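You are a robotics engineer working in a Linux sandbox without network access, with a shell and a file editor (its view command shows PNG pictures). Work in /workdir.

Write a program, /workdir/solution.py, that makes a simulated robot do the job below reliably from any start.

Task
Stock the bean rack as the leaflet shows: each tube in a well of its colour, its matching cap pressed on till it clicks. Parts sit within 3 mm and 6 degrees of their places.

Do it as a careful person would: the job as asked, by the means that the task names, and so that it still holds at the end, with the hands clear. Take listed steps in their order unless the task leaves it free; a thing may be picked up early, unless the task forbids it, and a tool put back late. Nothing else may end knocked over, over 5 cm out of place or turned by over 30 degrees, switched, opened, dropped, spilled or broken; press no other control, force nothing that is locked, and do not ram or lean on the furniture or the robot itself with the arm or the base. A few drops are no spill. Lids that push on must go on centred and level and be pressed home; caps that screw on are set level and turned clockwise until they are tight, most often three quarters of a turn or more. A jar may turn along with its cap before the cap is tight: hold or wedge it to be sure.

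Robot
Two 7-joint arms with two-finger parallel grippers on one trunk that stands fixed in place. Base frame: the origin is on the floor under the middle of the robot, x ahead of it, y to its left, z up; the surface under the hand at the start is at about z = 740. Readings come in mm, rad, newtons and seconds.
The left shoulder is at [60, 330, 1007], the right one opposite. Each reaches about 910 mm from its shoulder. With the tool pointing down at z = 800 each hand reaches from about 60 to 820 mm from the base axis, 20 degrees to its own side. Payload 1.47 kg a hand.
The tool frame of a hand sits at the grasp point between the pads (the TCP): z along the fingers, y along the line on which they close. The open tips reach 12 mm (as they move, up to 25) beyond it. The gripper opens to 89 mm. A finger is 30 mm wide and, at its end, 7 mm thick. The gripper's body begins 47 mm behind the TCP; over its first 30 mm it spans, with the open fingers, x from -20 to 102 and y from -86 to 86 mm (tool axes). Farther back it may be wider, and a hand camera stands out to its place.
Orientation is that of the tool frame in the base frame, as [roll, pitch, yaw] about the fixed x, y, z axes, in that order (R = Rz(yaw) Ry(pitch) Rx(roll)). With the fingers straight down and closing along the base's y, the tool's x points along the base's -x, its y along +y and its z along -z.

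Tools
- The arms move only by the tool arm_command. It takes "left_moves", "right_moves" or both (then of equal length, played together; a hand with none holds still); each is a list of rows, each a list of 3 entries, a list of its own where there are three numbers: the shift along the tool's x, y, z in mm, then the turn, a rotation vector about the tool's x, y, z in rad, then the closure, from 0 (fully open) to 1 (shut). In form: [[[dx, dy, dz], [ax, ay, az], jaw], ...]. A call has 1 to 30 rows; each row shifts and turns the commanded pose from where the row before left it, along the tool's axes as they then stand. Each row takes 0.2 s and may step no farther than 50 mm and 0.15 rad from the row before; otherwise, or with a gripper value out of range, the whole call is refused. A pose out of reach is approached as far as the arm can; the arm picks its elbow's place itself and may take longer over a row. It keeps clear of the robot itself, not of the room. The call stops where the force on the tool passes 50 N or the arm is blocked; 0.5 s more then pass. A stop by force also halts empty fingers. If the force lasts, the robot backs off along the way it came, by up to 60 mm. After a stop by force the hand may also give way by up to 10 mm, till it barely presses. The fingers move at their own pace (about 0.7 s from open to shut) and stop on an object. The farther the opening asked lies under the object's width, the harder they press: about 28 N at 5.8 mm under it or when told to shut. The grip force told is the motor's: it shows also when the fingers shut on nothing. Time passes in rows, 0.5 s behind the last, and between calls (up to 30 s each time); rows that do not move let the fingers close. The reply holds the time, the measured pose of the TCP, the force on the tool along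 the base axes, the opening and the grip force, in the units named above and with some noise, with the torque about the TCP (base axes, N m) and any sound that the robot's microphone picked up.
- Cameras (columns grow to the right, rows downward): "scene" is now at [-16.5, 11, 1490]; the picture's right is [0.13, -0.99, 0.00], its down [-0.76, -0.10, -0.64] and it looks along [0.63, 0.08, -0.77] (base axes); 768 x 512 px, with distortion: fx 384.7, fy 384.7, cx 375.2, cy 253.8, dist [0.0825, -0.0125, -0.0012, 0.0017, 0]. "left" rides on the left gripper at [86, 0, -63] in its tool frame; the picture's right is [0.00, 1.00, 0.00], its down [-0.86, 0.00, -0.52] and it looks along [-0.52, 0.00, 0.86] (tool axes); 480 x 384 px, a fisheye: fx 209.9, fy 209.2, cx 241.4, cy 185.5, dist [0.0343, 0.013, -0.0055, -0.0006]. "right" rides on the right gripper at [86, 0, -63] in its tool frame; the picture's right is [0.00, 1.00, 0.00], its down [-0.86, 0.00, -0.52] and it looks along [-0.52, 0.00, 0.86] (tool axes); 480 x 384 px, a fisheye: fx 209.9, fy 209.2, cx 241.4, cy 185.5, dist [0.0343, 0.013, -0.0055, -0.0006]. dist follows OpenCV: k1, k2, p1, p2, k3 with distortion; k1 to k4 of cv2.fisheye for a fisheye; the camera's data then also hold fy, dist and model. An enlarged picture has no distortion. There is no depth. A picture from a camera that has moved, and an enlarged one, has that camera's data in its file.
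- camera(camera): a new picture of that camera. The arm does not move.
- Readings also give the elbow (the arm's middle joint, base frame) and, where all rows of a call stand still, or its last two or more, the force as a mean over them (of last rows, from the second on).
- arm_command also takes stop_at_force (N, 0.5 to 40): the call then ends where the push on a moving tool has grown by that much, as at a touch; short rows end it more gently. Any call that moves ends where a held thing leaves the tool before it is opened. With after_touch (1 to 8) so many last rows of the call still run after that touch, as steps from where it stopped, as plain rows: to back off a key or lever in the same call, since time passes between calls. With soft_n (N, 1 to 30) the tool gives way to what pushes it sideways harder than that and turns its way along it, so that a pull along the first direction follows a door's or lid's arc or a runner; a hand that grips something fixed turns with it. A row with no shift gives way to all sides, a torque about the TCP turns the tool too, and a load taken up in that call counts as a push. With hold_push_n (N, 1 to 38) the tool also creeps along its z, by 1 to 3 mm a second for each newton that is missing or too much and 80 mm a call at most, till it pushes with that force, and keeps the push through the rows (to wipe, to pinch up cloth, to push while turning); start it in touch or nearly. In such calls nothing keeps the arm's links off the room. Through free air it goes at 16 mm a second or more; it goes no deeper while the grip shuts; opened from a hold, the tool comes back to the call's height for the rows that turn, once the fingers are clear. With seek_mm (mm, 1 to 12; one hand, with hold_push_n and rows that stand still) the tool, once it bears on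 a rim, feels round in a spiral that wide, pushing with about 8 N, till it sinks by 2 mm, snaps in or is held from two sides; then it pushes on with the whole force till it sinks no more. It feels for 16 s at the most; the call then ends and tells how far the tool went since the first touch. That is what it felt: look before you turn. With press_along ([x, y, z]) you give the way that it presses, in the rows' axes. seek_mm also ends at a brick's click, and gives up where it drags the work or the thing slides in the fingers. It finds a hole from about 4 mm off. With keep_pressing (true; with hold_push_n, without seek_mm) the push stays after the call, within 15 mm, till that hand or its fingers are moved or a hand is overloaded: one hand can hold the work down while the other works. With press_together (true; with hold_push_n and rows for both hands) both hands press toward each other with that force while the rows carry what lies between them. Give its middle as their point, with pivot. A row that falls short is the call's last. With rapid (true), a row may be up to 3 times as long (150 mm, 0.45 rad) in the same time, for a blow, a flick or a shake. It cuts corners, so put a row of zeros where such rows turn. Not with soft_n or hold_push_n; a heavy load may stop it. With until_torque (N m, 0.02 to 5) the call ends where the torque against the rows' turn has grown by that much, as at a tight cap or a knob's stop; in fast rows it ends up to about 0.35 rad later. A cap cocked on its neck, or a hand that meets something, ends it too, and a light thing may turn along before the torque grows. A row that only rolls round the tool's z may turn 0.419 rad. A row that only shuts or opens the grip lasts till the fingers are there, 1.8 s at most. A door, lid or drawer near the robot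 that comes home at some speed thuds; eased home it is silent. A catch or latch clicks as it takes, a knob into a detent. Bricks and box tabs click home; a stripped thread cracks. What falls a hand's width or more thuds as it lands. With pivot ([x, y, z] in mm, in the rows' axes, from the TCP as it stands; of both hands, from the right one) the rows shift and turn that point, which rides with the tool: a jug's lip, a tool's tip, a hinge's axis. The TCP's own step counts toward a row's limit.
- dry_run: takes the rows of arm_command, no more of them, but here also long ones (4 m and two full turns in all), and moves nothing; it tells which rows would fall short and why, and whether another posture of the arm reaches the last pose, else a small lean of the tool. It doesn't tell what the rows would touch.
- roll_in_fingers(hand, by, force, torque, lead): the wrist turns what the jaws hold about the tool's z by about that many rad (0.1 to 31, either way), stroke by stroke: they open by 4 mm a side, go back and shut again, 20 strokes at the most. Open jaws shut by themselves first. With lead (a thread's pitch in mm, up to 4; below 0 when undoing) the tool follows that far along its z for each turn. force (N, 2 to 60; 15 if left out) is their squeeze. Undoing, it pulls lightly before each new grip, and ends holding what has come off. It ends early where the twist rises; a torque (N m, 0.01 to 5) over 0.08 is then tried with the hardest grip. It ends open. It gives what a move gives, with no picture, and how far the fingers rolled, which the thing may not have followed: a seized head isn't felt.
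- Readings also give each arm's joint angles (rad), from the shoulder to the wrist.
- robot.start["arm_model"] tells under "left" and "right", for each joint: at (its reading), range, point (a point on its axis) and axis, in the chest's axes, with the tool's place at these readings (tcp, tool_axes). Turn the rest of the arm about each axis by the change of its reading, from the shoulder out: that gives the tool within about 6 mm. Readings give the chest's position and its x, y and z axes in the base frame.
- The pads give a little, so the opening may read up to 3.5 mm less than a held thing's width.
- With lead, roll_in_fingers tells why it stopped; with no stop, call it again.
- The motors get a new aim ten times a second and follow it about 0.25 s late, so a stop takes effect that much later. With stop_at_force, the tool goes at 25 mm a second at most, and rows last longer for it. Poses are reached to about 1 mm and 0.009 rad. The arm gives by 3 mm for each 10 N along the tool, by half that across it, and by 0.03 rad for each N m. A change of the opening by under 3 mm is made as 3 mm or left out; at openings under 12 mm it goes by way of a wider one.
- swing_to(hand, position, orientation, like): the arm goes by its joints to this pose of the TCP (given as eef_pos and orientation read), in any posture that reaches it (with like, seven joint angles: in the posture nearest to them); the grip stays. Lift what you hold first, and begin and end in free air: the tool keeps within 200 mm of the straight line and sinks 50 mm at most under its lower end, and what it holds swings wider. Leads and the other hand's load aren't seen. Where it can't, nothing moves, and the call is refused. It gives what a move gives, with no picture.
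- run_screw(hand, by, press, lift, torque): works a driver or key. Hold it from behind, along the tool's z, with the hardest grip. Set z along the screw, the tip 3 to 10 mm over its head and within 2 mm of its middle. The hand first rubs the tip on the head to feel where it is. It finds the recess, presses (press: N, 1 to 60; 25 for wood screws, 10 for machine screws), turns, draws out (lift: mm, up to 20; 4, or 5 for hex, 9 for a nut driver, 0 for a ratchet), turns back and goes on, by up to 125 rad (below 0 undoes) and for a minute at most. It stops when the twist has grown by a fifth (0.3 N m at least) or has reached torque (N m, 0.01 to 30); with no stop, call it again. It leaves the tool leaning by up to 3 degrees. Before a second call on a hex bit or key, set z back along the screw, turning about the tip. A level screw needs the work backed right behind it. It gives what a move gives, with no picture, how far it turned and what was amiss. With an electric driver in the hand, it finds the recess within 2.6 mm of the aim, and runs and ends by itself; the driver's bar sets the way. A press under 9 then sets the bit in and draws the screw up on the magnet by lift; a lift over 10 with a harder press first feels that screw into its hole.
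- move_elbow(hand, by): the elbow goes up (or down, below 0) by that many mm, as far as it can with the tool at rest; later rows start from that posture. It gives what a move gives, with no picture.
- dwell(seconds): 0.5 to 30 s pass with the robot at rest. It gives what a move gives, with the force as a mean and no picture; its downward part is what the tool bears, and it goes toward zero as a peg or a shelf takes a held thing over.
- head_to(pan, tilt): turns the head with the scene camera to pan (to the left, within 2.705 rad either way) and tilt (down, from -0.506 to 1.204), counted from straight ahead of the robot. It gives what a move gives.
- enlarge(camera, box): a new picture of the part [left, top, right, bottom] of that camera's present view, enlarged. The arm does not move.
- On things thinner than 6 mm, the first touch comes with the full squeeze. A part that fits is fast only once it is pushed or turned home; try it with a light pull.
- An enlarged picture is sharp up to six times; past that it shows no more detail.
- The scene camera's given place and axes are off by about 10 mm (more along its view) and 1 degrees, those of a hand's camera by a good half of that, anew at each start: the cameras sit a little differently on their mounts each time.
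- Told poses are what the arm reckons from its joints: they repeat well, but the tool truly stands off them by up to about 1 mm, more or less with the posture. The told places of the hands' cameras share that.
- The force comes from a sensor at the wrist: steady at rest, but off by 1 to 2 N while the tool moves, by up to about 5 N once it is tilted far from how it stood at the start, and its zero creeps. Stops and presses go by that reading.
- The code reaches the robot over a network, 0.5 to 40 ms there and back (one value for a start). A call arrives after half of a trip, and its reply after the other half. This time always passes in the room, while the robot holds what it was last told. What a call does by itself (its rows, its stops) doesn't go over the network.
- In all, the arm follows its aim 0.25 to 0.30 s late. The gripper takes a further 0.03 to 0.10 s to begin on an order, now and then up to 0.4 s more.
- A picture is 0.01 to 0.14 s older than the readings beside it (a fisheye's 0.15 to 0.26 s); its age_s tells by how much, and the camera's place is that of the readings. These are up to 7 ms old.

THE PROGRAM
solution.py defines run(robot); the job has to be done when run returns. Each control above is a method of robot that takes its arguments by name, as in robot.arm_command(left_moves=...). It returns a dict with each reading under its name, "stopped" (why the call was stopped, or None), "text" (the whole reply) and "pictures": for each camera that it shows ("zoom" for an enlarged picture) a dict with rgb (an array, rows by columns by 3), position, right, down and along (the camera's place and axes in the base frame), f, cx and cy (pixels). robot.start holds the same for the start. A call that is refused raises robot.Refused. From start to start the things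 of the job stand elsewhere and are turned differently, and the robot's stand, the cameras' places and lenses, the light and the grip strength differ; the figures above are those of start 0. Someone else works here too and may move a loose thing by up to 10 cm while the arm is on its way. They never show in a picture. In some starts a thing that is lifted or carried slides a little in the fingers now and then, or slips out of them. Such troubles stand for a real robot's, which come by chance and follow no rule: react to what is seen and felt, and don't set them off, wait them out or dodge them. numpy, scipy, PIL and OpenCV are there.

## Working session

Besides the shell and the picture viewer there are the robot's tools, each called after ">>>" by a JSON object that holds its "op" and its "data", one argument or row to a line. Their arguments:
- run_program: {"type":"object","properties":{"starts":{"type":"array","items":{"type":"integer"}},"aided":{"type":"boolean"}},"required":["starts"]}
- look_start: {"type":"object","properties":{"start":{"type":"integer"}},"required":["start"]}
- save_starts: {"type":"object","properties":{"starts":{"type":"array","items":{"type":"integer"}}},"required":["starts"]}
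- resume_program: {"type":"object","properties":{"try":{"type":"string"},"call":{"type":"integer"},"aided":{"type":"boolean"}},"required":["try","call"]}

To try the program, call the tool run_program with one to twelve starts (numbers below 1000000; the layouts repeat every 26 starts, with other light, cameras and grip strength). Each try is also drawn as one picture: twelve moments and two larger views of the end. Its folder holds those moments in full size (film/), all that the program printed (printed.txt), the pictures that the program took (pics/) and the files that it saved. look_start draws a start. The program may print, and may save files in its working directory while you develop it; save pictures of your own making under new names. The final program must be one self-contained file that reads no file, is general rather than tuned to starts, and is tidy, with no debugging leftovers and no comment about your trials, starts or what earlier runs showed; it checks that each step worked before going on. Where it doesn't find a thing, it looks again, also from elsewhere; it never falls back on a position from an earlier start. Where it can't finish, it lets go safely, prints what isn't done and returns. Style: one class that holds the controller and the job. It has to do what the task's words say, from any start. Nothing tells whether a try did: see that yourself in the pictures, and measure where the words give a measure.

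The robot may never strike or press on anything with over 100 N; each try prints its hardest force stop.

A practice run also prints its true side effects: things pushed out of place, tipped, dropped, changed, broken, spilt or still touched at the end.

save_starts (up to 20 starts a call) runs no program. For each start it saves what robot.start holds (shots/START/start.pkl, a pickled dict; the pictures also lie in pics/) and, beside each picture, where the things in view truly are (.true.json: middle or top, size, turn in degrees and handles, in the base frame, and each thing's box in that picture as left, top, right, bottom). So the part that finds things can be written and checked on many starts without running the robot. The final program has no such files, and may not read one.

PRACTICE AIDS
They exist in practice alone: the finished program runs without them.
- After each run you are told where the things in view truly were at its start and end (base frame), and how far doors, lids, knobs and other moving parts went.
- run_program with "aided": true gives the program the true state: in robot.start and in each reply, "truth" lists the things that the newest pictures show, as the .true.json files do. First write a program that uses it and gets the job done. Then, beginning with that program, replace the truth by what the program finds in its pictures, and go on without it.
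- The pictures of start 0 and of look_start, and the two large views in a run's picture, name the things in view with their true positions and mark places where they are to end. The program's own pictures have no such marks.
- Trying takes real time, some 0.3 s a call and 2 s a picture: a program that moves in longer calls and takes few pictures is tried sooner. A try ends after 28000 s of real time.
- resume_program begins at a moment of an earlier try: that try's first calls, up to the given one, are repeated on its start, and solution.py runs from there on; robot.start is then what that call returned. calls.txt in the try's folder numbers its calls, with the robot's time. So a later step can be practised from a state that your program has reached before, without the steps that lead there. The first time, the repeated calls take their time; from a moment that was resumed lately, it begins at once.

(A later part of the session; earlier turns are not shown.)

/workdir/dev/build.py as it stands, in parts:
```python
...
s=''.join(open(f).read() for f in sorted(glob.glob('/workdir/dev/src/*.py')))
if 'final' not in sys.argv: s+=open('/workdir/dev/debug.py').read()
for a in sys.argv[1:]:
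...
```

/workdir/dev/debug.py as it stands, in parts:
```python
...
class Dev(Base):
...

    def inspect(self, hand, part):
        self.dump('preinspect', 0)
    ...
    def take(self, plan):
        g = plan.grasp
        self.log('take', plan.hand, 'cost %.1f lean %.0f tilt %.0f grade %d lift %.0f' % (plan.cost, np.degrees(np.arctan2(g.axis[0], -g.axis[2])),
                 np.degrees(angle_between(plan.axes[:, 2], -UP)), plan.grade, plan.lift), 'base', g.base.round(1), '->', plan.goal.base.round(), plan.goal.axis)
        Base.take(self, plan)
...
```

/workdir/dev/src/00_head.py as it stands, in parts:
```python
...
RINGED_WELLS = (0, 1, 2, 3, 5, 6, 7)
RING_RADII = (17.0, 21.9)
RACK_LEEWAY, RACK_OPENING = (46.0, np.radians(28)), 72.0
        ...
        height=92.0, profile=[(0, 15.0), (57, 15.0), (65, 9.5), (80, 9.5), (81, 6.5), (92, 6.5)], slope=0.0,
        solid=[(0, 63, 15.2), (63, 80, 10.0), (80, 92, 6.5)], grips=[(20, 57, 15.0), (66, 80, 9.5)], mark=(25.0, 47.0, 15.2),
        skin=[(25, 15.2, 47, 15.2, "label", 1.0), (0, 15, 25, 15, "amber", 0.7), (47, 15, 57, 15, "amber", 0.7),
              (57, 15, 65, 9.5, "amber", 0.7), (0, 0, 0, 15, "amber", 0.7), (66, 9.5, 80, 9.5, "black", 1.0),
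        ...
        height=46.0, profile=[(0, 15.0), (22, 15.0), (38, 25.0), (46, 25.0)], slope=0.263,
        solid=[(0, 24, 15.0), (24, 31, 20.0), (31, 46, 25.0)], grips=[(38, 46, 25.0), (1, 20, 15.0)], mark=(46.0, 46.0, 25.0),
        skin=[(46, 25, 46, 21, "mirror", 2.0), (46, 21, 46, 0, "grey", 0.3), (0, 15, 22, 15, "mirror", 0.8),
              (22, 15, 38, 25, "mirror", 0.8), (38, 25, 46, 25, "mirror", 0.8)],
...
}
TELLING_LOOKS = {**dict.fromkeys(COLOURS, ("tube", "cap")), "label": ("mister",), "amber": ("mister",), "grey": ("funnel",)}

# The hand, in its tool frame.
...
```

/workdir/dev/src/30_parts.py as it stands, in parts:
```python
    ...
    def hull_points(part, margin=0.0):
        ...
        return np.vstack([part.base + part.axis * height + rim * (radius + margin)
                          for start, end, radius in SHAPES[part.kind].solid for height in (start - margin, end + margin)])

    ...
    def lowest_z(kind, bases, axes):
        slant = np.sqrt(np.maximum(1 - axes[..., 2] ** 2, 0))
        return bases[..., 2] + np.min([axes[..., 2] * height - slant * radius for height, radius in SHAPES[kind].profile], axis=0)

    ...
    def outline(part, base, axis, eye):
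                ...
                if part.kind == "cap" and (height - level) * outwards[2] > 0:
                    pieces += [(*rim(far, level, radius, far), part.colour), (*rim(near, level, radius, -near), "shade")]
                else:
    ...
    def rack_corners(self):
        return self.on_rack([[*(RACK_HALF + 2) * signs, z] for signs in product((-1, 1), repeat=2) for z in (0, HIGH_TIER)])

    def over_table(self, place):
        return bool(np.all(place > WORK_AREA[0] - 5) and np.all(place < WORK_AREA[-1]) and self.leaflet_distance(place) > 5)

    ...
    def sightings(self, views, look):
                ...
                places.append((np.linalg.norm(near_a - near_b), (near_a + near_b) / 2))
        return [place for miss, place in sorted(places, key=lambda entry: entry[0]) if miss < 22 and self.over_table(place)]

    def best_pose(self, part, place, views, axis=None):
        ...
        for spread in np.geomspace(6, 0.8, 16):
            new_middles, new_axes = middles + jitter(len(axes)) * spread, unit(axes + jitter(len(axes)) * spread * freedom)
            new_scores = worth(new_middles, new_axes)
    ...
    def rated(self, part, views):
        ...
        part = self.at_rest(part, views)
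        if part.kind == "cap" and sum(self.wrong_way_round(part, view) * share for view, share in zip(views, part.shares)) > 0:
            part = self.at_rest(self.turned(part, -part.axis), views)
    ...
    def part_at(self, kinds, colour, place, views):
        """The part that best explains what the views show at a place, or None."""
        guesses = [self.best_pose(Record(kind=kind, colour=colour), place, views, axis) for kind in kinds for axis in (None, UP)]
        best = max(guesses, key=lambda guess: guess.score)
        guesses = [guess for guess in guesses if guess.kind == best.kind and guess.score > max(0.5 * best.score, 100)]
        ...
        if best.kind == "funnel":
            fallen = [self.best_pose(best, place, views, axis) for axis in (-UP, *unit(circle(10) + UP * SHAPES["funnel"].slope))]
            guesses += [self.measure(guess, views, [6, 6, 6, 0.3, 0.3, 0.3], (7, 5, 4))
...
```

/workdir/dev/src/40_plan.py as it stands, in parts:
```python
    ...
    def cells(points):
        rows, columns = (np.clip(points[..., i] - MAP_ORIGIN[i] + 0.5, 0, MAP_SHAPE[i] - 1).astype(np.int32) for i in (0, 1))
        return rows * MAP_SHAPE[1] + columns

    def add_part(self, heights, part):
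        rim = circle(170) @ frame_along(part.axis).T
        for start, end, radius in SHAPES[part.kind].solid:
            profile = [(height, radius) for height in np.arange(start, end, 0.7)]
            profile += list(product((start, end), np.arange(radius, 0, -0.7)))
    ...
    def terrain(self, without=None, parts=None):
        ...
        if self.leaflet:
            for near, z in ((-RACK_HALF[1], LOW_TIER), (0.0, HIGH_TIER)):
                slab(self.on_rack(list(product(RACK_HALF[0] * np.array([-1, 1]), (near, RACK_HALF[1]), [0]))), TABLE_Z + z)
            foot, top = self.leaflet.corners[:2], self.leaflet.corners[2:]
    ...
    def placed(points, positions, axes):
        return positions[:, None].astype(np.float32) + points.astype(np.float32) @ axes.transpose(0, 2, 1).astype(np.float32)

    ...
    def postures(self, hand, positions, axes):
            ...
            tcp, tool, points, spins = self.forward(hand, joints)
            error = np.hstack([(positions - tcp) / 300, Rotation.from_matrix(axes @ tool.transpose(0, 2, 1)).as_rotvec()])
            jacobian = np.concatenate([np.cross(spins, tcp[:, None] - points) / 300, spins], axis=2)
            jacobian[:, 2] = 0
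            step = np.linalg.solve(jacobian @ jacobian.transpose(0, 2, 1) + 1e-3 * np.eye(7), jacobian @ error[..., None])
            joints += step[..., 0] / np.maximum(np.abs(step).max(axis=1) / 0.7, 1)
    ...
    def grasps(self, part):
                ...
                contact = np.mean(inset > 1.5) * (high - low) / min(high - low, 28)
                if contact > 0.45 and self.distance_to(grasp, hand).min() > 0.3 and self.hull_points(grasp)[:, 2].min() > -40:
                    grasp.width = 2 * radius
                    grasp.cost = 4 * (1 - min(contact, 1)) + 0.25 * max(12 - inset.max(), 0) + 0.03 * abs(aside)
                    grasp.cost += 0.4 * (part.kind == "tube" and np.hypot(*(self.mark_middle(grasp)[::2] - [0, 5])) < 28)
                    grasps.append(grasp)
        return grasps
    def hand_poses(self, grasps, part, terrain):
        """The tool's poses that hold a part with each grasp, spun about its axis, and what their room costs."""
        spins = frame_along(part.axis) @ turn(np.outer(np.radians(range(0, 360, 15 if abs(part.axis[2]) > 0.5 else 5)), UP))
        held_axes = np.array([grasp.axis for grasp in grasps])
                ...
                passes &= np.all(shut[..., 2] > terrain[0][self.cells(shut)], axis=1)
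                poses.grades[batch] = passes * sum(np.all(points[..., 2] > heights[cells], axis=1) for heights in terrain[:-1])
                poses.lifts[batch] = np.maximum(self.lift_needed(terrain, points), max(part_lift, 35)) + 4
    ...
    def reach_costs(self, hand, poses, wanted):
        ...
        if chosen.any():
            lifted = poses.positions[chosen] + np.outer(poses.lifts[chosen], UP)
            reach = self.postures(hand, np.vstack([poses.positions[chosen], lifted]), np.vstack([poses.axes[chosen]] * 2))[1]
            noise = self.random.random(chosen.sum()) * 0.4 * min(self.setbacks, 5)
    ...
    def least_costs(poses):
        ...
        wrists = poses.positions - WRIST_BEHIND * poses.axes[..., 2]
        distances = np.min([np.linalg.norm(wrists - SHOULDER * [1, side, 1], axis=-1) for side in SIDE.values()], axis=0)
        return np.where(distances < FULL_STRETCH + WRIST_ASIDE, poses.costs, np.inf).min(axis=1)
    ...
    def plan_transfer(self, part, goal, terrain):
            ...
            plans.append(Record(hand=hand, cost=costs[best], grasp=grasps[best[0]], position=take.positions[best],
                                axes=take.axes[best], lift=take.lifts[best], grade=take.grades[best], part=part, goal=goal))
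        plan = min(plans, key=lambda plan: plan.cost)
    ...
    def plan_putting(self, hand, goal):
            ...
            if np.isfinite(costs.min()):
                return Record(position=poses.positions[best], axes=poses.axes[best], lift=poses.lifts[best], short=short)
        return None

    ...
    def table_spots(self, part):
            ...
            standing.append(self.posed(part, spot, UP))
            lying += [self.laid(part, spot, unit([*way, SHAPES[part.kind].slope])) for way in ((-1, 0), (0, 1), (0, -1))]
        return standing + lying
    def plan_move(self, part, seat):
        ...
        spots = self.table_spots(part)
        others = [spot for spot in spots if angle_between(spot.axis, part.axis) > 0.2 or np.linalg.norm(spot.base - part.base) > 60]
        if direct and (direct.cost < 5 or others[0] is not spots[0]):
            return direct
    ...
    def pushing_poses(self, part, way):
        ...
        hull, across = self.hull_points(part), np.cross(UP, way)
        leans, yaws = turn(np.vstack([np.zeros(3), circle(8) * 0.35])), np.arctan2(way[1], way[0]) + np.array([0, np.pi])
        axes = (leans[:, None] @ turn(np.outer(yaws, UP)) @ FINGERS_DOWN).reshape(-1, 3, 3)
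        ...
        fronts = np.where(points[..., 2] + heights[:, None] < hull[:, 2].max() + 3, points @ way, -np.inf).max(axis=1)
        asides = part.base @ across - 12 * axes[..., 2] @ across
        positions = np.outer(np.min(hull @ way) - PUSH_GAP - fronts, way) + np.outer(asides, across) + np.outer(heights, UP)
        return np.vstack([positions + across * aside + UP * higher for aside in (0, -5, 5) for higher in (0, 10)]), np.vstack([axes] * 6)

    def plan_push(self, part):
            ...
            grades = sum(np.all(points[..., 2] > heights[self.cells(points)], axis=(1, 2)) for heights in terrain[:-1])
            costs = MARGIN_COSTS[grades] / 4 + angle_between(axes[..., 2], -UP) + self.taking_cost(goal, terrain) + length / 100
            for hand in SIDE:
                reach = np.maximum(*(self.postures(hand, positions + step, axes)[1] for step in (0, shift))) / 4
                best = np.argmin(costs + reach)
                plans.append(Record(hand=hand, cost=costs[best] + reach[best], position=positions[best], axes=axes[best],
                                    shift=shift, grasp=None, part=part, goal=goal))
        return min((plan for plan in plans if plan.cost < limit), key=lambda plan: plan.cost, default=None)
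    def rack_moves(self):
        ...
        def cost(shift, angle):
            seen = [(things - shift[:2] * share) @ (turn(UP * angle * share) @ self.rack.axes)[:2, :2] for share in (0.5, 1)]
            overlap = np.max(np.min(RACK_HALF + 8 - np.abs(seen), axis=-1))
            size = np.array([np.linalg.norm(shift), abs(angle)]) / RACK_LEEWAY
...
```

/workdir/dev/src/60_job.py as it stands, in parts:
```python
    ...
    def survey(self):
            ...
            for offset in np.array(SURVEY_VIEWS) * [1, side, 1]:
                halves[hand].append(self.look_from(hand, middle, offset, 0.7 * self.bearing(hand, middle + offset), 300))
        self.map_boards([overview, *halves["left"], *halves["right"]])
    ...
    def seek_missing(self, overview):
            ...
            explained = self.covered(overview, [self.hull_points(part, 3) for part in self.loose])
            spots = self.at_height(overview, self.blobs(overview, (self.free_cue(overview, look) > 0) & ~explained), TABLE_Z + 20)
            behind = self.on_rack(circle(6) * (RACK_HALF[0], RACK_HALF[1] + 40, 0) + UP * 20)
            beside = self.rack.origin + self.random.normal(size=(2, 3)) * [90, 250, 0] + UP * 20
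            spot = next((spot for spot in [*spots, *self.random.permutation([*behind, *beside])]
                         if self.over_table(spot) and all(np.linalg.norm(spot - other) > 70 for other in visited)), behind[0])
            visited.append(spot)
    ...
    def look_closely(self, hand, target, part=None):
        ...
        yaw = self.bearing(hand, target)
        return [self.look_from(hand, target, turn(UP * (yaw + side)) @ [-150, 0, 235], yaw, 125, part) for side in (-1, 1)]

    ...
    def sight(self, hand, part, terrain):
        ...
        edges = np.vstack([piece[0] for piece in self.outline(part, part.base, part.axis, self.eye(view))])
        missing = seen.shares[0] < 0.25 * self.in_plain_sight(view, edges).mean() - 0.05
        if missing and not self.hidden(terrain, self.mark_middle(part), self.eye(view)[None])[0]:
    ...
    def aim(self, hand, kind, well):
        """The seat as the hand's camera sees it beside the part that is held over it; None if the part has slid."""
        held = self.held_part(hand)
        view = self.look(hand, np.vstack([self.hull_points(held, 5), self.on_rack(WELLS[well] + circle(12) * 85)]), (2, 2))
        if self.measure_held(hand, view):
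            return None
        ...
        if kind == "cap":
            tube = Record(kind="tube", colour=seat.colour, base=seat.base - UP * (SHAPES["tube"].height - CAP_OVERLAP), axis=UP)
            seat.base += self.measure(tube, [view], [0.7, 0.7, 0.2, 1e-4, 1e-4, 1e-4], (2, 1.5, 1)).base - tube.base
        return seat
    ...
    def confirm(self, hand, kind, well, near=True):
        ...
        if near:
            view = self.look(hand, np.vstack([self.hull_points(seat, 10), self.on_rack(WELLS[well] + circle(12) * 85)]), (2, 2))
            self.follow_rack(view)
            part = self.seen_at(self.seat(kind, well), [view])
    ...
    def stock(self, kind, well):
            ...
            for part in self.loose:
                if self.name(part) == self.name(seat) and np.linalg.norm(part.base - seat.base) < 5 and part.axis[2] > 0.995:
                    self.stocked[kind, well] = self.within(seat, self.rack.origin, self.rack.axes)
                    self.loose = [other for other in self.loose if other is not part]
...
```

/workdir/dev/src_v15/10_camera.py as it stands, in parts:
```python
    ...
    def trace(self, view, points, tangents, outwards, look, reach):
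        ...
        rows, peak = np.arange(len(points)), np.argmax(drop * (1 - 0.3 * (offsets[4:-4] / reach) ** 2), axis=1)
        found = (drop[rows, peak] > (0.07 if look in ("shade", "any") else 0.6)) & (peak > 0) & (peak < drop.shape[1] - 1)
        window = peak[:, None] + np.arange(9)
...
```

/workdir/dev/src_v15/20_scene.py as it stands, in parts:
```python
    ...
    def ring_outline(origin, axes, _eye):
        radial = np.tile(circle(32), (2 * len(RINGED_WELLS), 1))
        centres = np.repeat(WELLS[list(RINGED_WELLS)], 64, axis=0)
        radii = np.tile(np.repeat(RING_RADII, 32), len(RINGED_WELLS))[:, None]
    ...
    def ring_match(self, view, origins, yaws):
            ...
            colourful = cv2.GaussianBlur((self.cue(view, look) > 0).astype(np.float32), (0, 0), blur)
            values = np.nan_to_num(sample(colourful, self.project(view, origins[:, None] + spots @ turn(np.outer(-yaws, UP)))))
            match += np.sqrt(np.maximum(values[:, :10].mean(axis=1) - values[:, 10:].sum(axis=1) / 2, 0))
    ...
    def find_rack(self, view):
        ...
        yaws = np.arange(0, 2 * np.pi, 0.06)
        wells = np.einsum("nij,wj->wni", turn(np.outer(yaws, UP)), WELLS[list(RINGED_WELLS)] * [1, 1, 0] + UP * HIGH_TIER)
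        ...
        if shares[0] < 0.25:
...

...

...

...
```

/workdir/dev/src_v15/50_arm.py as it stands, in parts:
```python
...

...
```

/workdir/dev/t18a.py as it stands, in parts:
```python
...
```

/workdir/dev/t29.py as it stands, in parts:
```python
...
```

```bash
cd /workdir/dev && python3 - <<'EOF'
from ed import *
R=[
('''missing = seen.shares[0] < 0.25 * self.in_plain_sight(view, edges).mean() - 0.05''','''missing = seen.shares[0] < 0.25 * self.in_plain_sight(view, edges).mean() - 0.05 * (1 + self.setbacks)'''),
('''(80, 92, 6.5)], grips=[(20, 57, 15.0), (66, 80, 9.5)], mark=(25.0, 47.0, 15.2),''','''(80, 92, 6.5)],
        grips=[(20, 57, 15.0), (66, 80, 9.5)], mark=(25.0, 47.0, 15.2),'''),
('''(31, 46, 25.0)], grips=[(38, 46, 25.0), (1, 20, 15.0)], mark=(46.0, 46.0, 25.0),''','''(31, 46, 25.0)],
        grips=[(38, 46, 25.0), (1, 20, 15.0)], mark=(46.0, 46.0, 25.0),'''),
('''("tube", "cap")), "label": ("mister",), "amber"''','''("tube", "cap")),
                 "label": ("mister",), "amber"'''),
('''        found = (drop[rows, peak] > (0.07 if look in ("shade", "any") else 0.6)) & (peak > 0) & (peak < drop.shape[1] - 1)''',
'''        least_drop = 0.07 if look in ("shade", "any") else 0.6
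        found = (drop[rows, peak] > least_drop) & (peak > 0) & (peak < drop.shape[1] - 1)'''),
('''            values = np.nan_to_num(sample(colourful, self.project(view, origins[:, None] + spots @ turn(np.outer(-yaws, UP)))))''',
'''            points = origins[:, None] + spots @ turn(np.outer(-yaws, UP))
            values = np.nan_to_num(sample(colourful, self.project(view, points)))'''),
('''        wells = np.einsum("nij,wj->wni", turn(np.outer(yaws, UP)), WELLS[list(RINGED_WELLS)] * [1, 1, 0] + UP * HIGH_TIER)''',
'''        wells = np.einsum("nij,wj->wni", turn(np.outer(yaws, UP)), RING_MIDDLES * [1, 1, 0] + UP * HIGH_TIER)'''),
('''RING_RADII = (17.0, 21.9)''','''RING_MIDDLES, RING_RADII = WELLS[list(RINGED_WELLS)], (17.0, 21.9)'''),
('''np.repeat(WELLS[list(RINGED_WELLS)], 64, axis=0)''','''np.repeat(RING_MIDDLES, 64, axis=0)'''),
('''(origin + WELLS[list(RINGED_WELLS)] @ axes.T - position)''','''(origin + RING_MIDDLES @ axes.T - position)'''),
('''self.on_rack(WELLS[list(RINGED_WELLS)])''','''self.on_rack(RING_MIDDLES)'''),
('''        origin, axes, shares = self.fit([view], self.ring_outline, origin, axes, [9, 9, 0.1, 1e-4, 1e-4, 0.1], (4, 3, 2))''',
'''        slack = [9, 9, 0.1, 1e-4, 1e-4, 0.1]
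        origin, axes, shares = self.fit([view], self.ring_outline, origin, axes, slack, (4, 3, 2))'''),
('''        slack = [2.5, 2.5, 0.8, 1e-4, 1e-4, 0.01]
        origin, axes, shares = self.fit([view], visible_outline, self.rack.origin, self.rack.axes, slack, (3, 2, 1.2, 1))''',
'''        slack, reaches = [2.5, 2.5, 0.8, 1e-4, 1e-4, 0.01], (3, 2, 1.2, 1)
        origin, axes, shares = self.fit([view], visible_outline, self.rack.origin, self.rack.axes, slack, reaches)'''),
('''        origin, axes = self.best_ring_pose(view, self.rack.origin + noise * [18, 18, 0], self.rack_yaw() + noise[:, 2] * 0.04)''',
'''        origins, yaws = self.rack.origin + noise * [18, 18, 0], self.rack_yaw() + noise[:, 2] * 0.04
        origin, axes = self.best_ring_pose(view, origins, yaws)'''),
('''        guess = np.concatenate([self.rack.origin[:2], [self.rack_yaw()], *(self.mount[camera] / expected for camera in cameras)])''',
'''        mounts = [self.mount[camera] / expected for camera in cameras]
        guess = np.concatenate([self.rack.origin[:2], [self.rack_yaw()], *mounts])'''),
('''                          for start, end, radius in SHAPES[part.kind].solid for height in (start - margin, end + margin)])''',
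'''                          for start, end, radius in SHAPES[part.kind].solid
                          for height in (start - margin, end + margin)])'''),
('''        return bases[..., 2] + np.min([axes[..., 2] * height - slant * radius for height, radius in SHAPES[kind].profile], axis=0)''',
'''        corners = [axes[..., 2] * height - slant * radius for height, radius in SHAPES[kind].profile]
        return bases[..., 2] + np.min(corners, axis=0)'''),
('''                    pieces += [(*rim(far, level, radius, far), part.colour), (*rim(near, level, radius, -near), "shade")]''',
'''                    pieces.append((*rim(far, level, radius, far), part.colour))
                    pieces.append((*rim(near, level, radius, -near), "shade"))'''),
('''        return self.on_rack([[*(RACK_HALF + 2) * signs, z] for signs in product((-1, 1), repeat=2) for z in (0, HIGH_TIER)])''',
'''        length, width = RACK_HALF + 2
        return self.on_rack(list(product((-length, length), (-width, width), (0, HIGH_TIER))))'''),
('''        return bool(np.all(place > WORK_AREA[0] - 5) and np.all(place < WORK_AREA[-1]) and self.leaflet_distance(place) > 5)''',
'''        return np.all(place > WORK_AREA[0] - 5) and np.all(place < WORK_AREA[-1]) and self.leaflet_distance(place) > 5'''),
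('''        return [place for miss, place in sorted(places, key=lambda entry: entry[0]) if miss < 22 and self.over_table(place)]''',
'''        places.sort(key=lambda entry: entry[0])
        return [place for miss, place in places if miss < 22 and self.over_table(place)]'''),
('''            new_middles, new_axes = middles + jitter(len(axes)) * spread, unit(axes + jitter(len(axes)) * spread * freedom)''',
'''            new_middles = middles + jitter(len(axes)) * spread
            new_axes = unit(axes + jitter(len(axes)) * spread * freedom)'''),
('''        if part.kind == "cap" and sum(self.wrong_way_round(part, view) * share for view, share in zip(views, part.shares)) > 0:''',
'''        if part.kind == "cap" and part.shares @ [self.wrong_way_round(part, view) for view in views] > 0:'''),
('''        guesses = [self.best_pose(Record(kind=kind, colour=colour), place, views, axis) for kind in kinds for axis in (None, UP)]''',
'''        guesses = [self.best_pose(Record(kind=kind, colour=colour), place, views, axis)
                   for kind in kinds for axis in (None, UP)]'''),
('''            fallen = [self.best_pose(best, place, views, axis) for axis in (-UP, *unit(circle(10) + UP * SHAPES["funnel"].slope))]''',
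'''            lying = unit(circle(10) + UP * SHAPES["funnel"].slope)
            fallen = [self.best_pose(best, place, views, axis) for axis in (-UP, *lying)]'''),
('''        rows, columns = (np.clip(points[..., i] - MAP_ORIGIN[i] + 0.5, 0, MAP_SHAPE[i] - 1).astype(np.int32) for i in (0, 1))''',
'''        rows, columns = (np.clip(points[..., i] - MAP_ORIGIN[i] + 0.5, 0, MAP_SHAPE[i] - 1).astype(np.int32)
                         for i in (0, 1))'''),
('''            for near, z in ((-RACK_HALF[1], LOW_TIER), (0.0, HIGH_TIER)):
                slab(self.on_rack(list(product(RACK_HALF[0] * np.array([-1, 1]), (near, RACK_HALF[1]), [0]))), TABLE_Z + z)''',
'''            length, width = RACK_HALF
            for near, z in ((-width, LOW_TIER), (0.0, HIGH_TIER)):
                slab(self.on_rack(list(product((-length, length), (near, width), [0]))), TABLE_Z + z)'''),
('''        return positions[:, None].astype(np.float32) + points.astype(np.float32) @ axes.transpose(0, 2, 1).astype(np.float32)''',
'''        points, positions, axes = (array.astype(np.float32) for array in (points, positions, axes))
        return positions[:, None] + points @ axes.transpose(0, 2, 1)'''),
('''            error = np.hstack([(positions - tcp) / 300, Rotation.from_matrix(axes @ tool.transpose(0, 2, 1)).as_rotvec()])''',
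'''            turns = Rotation.from_matrix(axes @ tool.transpose(0, 2, 1)).as_rotvec()
            error = np.hstack([(positions - tcp) / 300, turns])'''),
('''            step = np.linalg.solve(jacobian @ jacobian.transpose(0, 2, 1) + 1e-3 * np.eye(7), jacobian @ error[..., None])''',
'''            damped = jacobian @ jacobian.transpose(0, 2, 1) + 1e-3 * np.eye(7)
            step = np.linalg.solve(damped, jacobian @ error[..., None])'''),
('''                if contact > 0.45 and self.distance_to(grasp, hand).min() > 0.3 and self.hull_points(grasp)[:, 2].min() > -40:
                    grasp.width = 2 * radius
                    grasp.cost = 4 * (1 - min(contact, 1)) + 0.25 * max(12 - inset.max(), 0) + 0.03 * abs(aside)
                    grasp.cost += 0.4 * (part.kind == "tube" and np.hypot(*(self.mark_middle(grasp)[::2] - [0, 5])) < 28)
                    grasps.append(grasp)''',
'''                if contact <= 0.45 or self.hull_points(grasp)[:, 2].min() <= -40:
                    continue
                if self.distance_to(grasp, hand).min() > 0.3:
                    covers_band = part.kind == "tube" and np.hypot(*(self.mark_middle(grasp)[::2] - [0, 5])) < 28
                    grasp.width = 2 * radius
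                    grasp.cost = (4 * (1 - min(contact, 1)) + 0.25 * max(12 - inset.max(), 0) + 0.03 * abs(aside)
                                  + 0.4 * covers_band)
                    grasps.append(grasp)'''),
('''        spins = frame_along(part.axis) @ turn(np.outer(np.radians(range(0, 360, 15 if abs(part.axis[2]) > 0.5 else 5)), UP))''',
'''        angles = np.radians(range(0, 360, 15 if abs(part.axis[2]) > 0.5 else 5))
        spins = frame_along(part.axis) @ turn(np.outer(angles, UP))'''),
('''                poses.grades[batch] = passes * sum(np.all(points[..., 2] > heights[cells], axis=1) for heights in terrain[:-1])''',
'''                margins_kept = sum(np.all(points[..., 2] > heights[cells], axis=1) for heights in terrain[:-1])
                poses.grades[batch] = passes * margins_kept'''),
('''            lifted = poses.positions[chosen] + np.outer(poses.lifts[chosen], UP)
            reach = self.postures(hand, np.vstack([poses.positions[chosen], lifted]), np.vstack([poses.axes[chosen]] * 2))[1]''',
'''            down, axes = poses.positions[chosen], poses.axes[chosen]
            lifted = down + np.outer(poses.lifts[chosen], UP)
            reach = self.postures(hand, np.vstack([down, lifted]), np.vstack([axes, axes]))[1]'''),
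('''        distances = np.min([np.linalg.norm(wrists - SHOULDER * [1, side, 1], axis=-1) for side in SIDE.values()], axis=0)''',
'''        distances = np.minimum(*(np.linalg.norm(wrists - SHOULDER * [1, side, 1], axis=-1) for side in SIDE.values()))'''),
('''                                axes=take.axes[best], lift=take.lifts[best], grade=take.grades[best], part=part, goal=goal))''',
'''                                axes=take.axes[best], lift=take.lifts[best], part=part, goal=goal))'''),
('''                return Record(position=poses.positions[best], axes=poses.axes[best], lift=poses.lifts[best], short=short)''',
'''                return Record(position=poses.positions[best], axes=poses.axes[best], lift=poses.lifts[best],
                              short=short)'''),
('''            lying += [self.laid(part, spot, unit([*way, SHAPES[part.kind].slope])) for way in ((-1, 0), (0, 1), (0, -1))]''',
'''            lying += [self.laid(part, spot, unit([x, y, SHAPES[part.kind].slope]))
                      for x, y in ((-1, 0), (0, 1), (0, -1))]'''),
('''        others = [spot for spot in spots if angle_between(spot.axis, part.axis) > 0.2 or np.linalg.norm(spot.base - part.base) > 60]''',
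'''        others = [spot for spot in spots
                  if angle_between(spot.axis, part.axis) > 0.2 or np.linalg.norm(spot.base - part.base) > 60]'''),
('''        leans, yaws = turn(np.vstack([np.zeros(3), circle(8) * 0.35])), np.arctan2(way[1], way[0]) + np.array([0, np.pi])''',
'''        leans = turn(np.vstack([np.zeros(3), circle(8) * 0.35]))
        yaws = np.arctan2(way[1], way[0]) + np.array([0, np.pi])'''),
('''        asides = part.base @ across - 12 * axes[..., 2] @ across
        positions = np.outer(np.min(hull @ way) - PUSH_GAP - fronts, way) + np.outer(asides, across) + np.outer(heights, UP)
        return np.vstack([positions + across * aside + UP * higher for aside in (0, -5, 5) for higher in (0, 10)]), np.vstack([axes] * 6)''',
'''        behind, asides = np.min(hull @ way) - PUSH_GAP - fronts, (part.base - 12 * axes[..., 2]) @ across
        positions = np.column_stack([behind, asides, heights]) @ [way, across, UP]
        offsets = [across * aside + UP * higher for aside in (0, -5, 5) for higher in (0, 10)]
        return np.vstack([positions + offset for offset in offsets]), np.vstack([axes] * len(offsets))'''),
('''            costs = MARGIN_COSTS[grades] / 4 + angle_between(axes[..., 2], -UP) + self.taking_cost(goal, terrain) + length / 100
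''','''            costs = MARGIN_COSTS[grades] / 4 + angle_between(axes[..., 2], -UP)
            costs += self.taking_cost(goal, terrain) + length / 100
'''),
('''                plans.append(Record(hand=hand, cost=costs[best] + reach[best], position=positions[best], axes=axes[best],
                                    shift=shift, grasp=None, part=part, goal=goal))''',
'''                plans.append(Record(hand=hand, cost=costs[best] + reach[best], position=positions[best],
                                    axes=axes[best], shift=shift, grasp=None, part=part, goal=goal))'''),
('''            seen = [(things - shift[:2] * share) @ (turn(UP * angle * share) @ self.rack.axes)[:2, :2] for share in (0.5, 1)]''',
'''            seen = [(things - shift[:2] * share) @ (turn(UP * angle * share) @ self.rack.axes)[:2, :2]
                    for share in (0.5, 1)]'''),
('''        return self.command(hand, [[row.tolist(), (spin / count).tolist(), self.jaw[hand]] for row in shifts], **options)''',
'''        rows = [[row.tolist(), (spin / count).tolist(), self.jaw[hand]] for row in shifts]
        return self.command(hand, rows, **options)'''),
('''                halves[hand].append(self.look_from(hand, middle, offset, 0.7 * self.bearing(hand, middle + offset), 300))''',
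'''                yaw = 0.7 * self.bearing(hand, middle + offset)
                halves[hand].append(self.look_from(hand, middle, offset, yaw, 300))'''),
('''            spots = self.at_height(overview, self.blobs(overview, (self.free_cue(overview, look) > 0) & ~explained), TABLE_Z + 20)
''','''            blobs = self.blobs(overview, (self.free_cue(overview, look) > 0) & ~explained)
'''),
('''            spot = next((spot for spot in [*spots, *self.random.permutation([*behind, *beside])]
                         if self.over_table(spot) and all(np.linalg.norm(spot - other) > 70 for other in visited)), behind[0])''',
'''            spots = [*self.at_height(overview, blobs, TABLE_Z + 20), *self.random.permutation([*behind, *beside])]
            spots = [spot for spot in spots if all(np.linalg.norm(spot - other) > 70 for other in visited)]
            spot = next(filter(self.over_table, spots), behind[0])'''),
('''        return [self.look_from(hand, target, turn(UP * (yaw + side)) @ [-150, 0, 235], yaw, 125, part) for side in (-1, 1)]''',
'''        offsets = [turn(UP * (yaw + side)) @ [-150, 0, 235] for side in (-1, 1)]
        return [self.look_from(hand, target, offset, yaw, 125, part) for offset in offsets]'''),
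('''        held = self.held_part(hand)
        view = self.look(hand, np.vstack([self.hull_points(held, 5), self.on_rack(WELLS[well] + circle(12) * 85)]), (2, 2))
''','''        view = self.look_at_well(hand, well, self.hull_points(self.held_part(hand), 5))
'''),
('''            view = self.look(hand, np.vstack([self.hull_points(seat, 10), self.on_rack(WELLS[well] + circle(12) * 85)]), (2, 2))
''','''            view = self.look_at_well(hand, well, self.hull_points(seat, 10))
'''),
('''    def inspect(self, hand, part):''','''    def look_at_well(self, hand, well, points):
        """A view of the points and of the rings round a well, from where the hand is."""
        return self.look(hand, np.vstack([points, self.on_rack(WELLS[well] + circle(12) * 85)]), (2, 2))

    def inspect(self, hand, part):'''),
('''            tube = Record(kind="tube", colour=seat.colour, base=seat.base - UP * (SHAPES["tube"].height - CAP_OVERLAP), axis=UP)
''','''            foot = seat.base - UP * (SHAPES["tube"].height - CAP_OVERLAP)
            tube = Record(kind="tube", colour=seat.colour, base=foot, axis=UP)
'''),
('''                if self.name(part) == self.name(seat) and np.linalg.norm(part.base - seat.base) < 5 and part.axis[2] > 0.995:
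''','''                seated = np.linalg.norm(part.base - seat.base) < 5 and part.axis[2] > 0.995
                if seated and self.name(part) == self.name(seat):
'''),
]
for a,b in R:
    try: sub(a,b)
    except AssertionError as e: print('MISS',a[:80])
s=open('debug.py').read().replace("grade %d lift","lift").replace("plan.grade, ","");open('debug.py','w').write(s)
EOF
awk 'length>120 {print FILENAME":"FNR": "length": "$0}' src/*.py | cut -c1-190; python3 t29.py | cut -c1-200; python3 t18a.py; python3 t22.py | head -4 | cut -c1-200; python3 t24.py | tail -3; cat t16.py
```

```text
[[762.0, -280.0], [546.0, -276.0], [550.0, -60.0], [766.0, -64.0]] [[770.0, 302.0], [554.0, 302.0], [554.0, 518.0], [770.0, 518.0]] [[586.0, -120.0], [590.0, 362.0], [592.0, 482.0], [662.0, 340.0], [6
red tube [533. 457. 755.] [-1.    0.07 -0.  ] cost 4.3 ('left', np.float64(1.3), array([555.46, 455.52, 778.36]), array([ 0.,  0., -1.]), array([-1.  ,  0.07,  0.  ]), array([-56.87,   3.85,  -0.  ]))
blue tube [532. 400. 755.] [-1.    0.03 -0.  ] cost 0.4 None 0.4 0.8
blue tube [548. 501. 755.] [-1.    0.06 -0.  ] cost 4.3 None 0.4 2.2
red tube [679. 531. 755.] [0.01 1.   0.  ] cost 0.4 None 0.4 0.8
[[762.0, -280.0], [546.0, -276.0], [550.0, -60.0], [766.0, -64.0]] [[770.0, 302.0], [554.0, 302.0], [554.0, 518.0], [770.0, 518.0]] [[586.0, -118.0], [590.0, 362.0], [594.0, 482.0], [662.0, 340.0], [6
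blue tube [548. 501. 755.] [-1.    0.03  0.  ] cost inf None 0.4 2.1
red tube [533. 465. 755.] [-1.    0.05  0.  ] cost inf ('left', np.float64(1.0), array([555.86, 458.42, 778.36]), array([ 0.,  0., -1.]), array([ 1.  , -0.05,  0.  ]), array([-56.93,   2.77,   0.  ]))
846 (np.float64(3.541969252225523), array([-28.  ,   0.  ,  22.57]), array([ 1.,  0., -0.]), np.float64(25.000000000000124), array([439. ,  10. , 755.3])) 1.8677539825439453
860 (np.float64(4.0483040893163444), array([-28.  ,   0.  ,  22.57]), array([ 1.,  0., -0.]), np.float64(25.000000000000124), array([439. ,  10. , 755.3])) 1.8887059688568115
870 (np.float64(6.001350093110215), array([-14.  ,   0.  ,  22.57]), array([ 1.,  0., -0.]), np.float64(25.000000000000124), array([439. ,  10. , 755.3])) 1.810258150100708
880 None 5.168252468109131
890 None 5.066686630249023
014_start6/s1167_inspect.pkl [ 489.01 -200.23  754.51] [-0.97  0.03  0.25] [0.85 0.58] 606 -> [(array([ 489.01, -200.23,  754.51]), array([-0.97,  0.03,  0.25]), array([0.84, 0.58]), 606)] 2.0
014_start6/s1167_inspect.pkl [ 489.01 -200.23  754.51] [-0.97  0.03  0.25] [0.85 0.58] 606 -> [(array([ 489.01, -200.23,  754.51]), array([-0.97,  0.03,  0.25]), array([0.84, 0.58]), 606)] 1.9
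014_start6/s1167_inspect.pkl [ 489.01 -200.23  754.51] [-0.97  0.03  0.25] [0.85 0.58] 606 -> [(array([ 489.01, -200.23,  754.51]), array([-0.97,  0.03,  0.25]), array([0.84, 0.58]), 606)] 1.8
s/014_start30/s0295_flip.pkl [338.41  82.87 754.51] [0.01 0.97 0.25] [0.41 0.48] 56 -> [(array([339.8 ,  81.93, 754.51]), array([0.02, 0.97, 0.25]), array([0.52, 0.75]), 138)] 2.2
014_start9/s1335_overview.pkl 14 [-0. -0.  0.] 0.0 0.6
014_start9/s1370_overview.pkl 14 [-0.  -0.1  0. ] 0.0 0.6
014_start9/s1405_overview.pkl 14 [-0.  -0.1  0. ] 0.0 0.6
from t11 import *
J,V=old(files('013_start3','survey')[0])
print(J.rack.origin,np.degrees(np.arctan2(J.rack.axes[1,0],J.rack.axes[0,0])))
edges = [np.linspace(corners, np.roll(corners, 1, axis=0), 30).reshape(-1, 2) for corners in (*J.boards, J.leaflet.corners[:2, :2])]
things = np.vstack(edges + [J.hull_points(part)[:, :2] for part in J.loose]) - J.rack.origin[:2]
for m in islice(J.rack_moves(),14):
    shift,angle=m
    seen = [(things - shift[:2] * share) @ (turn(UP * angle * share) @ J.rack.axes)[:2, :2] for share in (0.5, 1)]
    print(shift,np.degrees(angle).round(),np.max(np.min(RACK_HALF + 8 - np.abs(seen), axis=-1)).round(1))
```

```bash
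cd /workdir/dev && ls && python3 build.py && wc -l /workdir/solution.py && python3 -c "import ast;ast.parse(open('/workdir/solution.py').read())" && ls /workdir/runs | tail -20; df -h /workdir | tail -1
```

```text
base.py
build.py
cal.py
collect.py
collect2.py
collect3.py
collect4.py
debug.py
dump.py
ed.py
exp1.py
exp2.py
exp_base.py
geo.py
gripview.py
help.py
maps_test.py
mon.sh
mont.py
o1.py
o2.py
off.py
prof.py
src
src_v12
src_v15
t1.py
t10.py
t11.py
t12.py
t13.py
t14.py
t15.py
t16.py
t17.py
t18.py
t18a.py
t19.py
t2.py
t20.py
t21.py
t22.py
t23.py
t24.py
t25.py
t26.py
t27.py
t28.py
t29.py
t3.py
t30.py
t4.py
t5.py
t6.py
t7.py
t8.py
t9.py
v1.py
v10.py
v11.py
v12.py
v2.py
v3.py
v4.py
v5.py
v6.py
v7.py
v8.py
v9.py
1999 lines
1998 /workdir/solution.py
013_start30
013_start9
014_start11
014_start12
014_start3
014_start30
014_start6
014_start9
015_start13
015_start14
015_start15
015_start16
015_start17
015_start18
016_start14
016_start19
016_start20
016_start21
016_start22
016_start23
/dev/vda        252G  5.2G   76G   7% /
```

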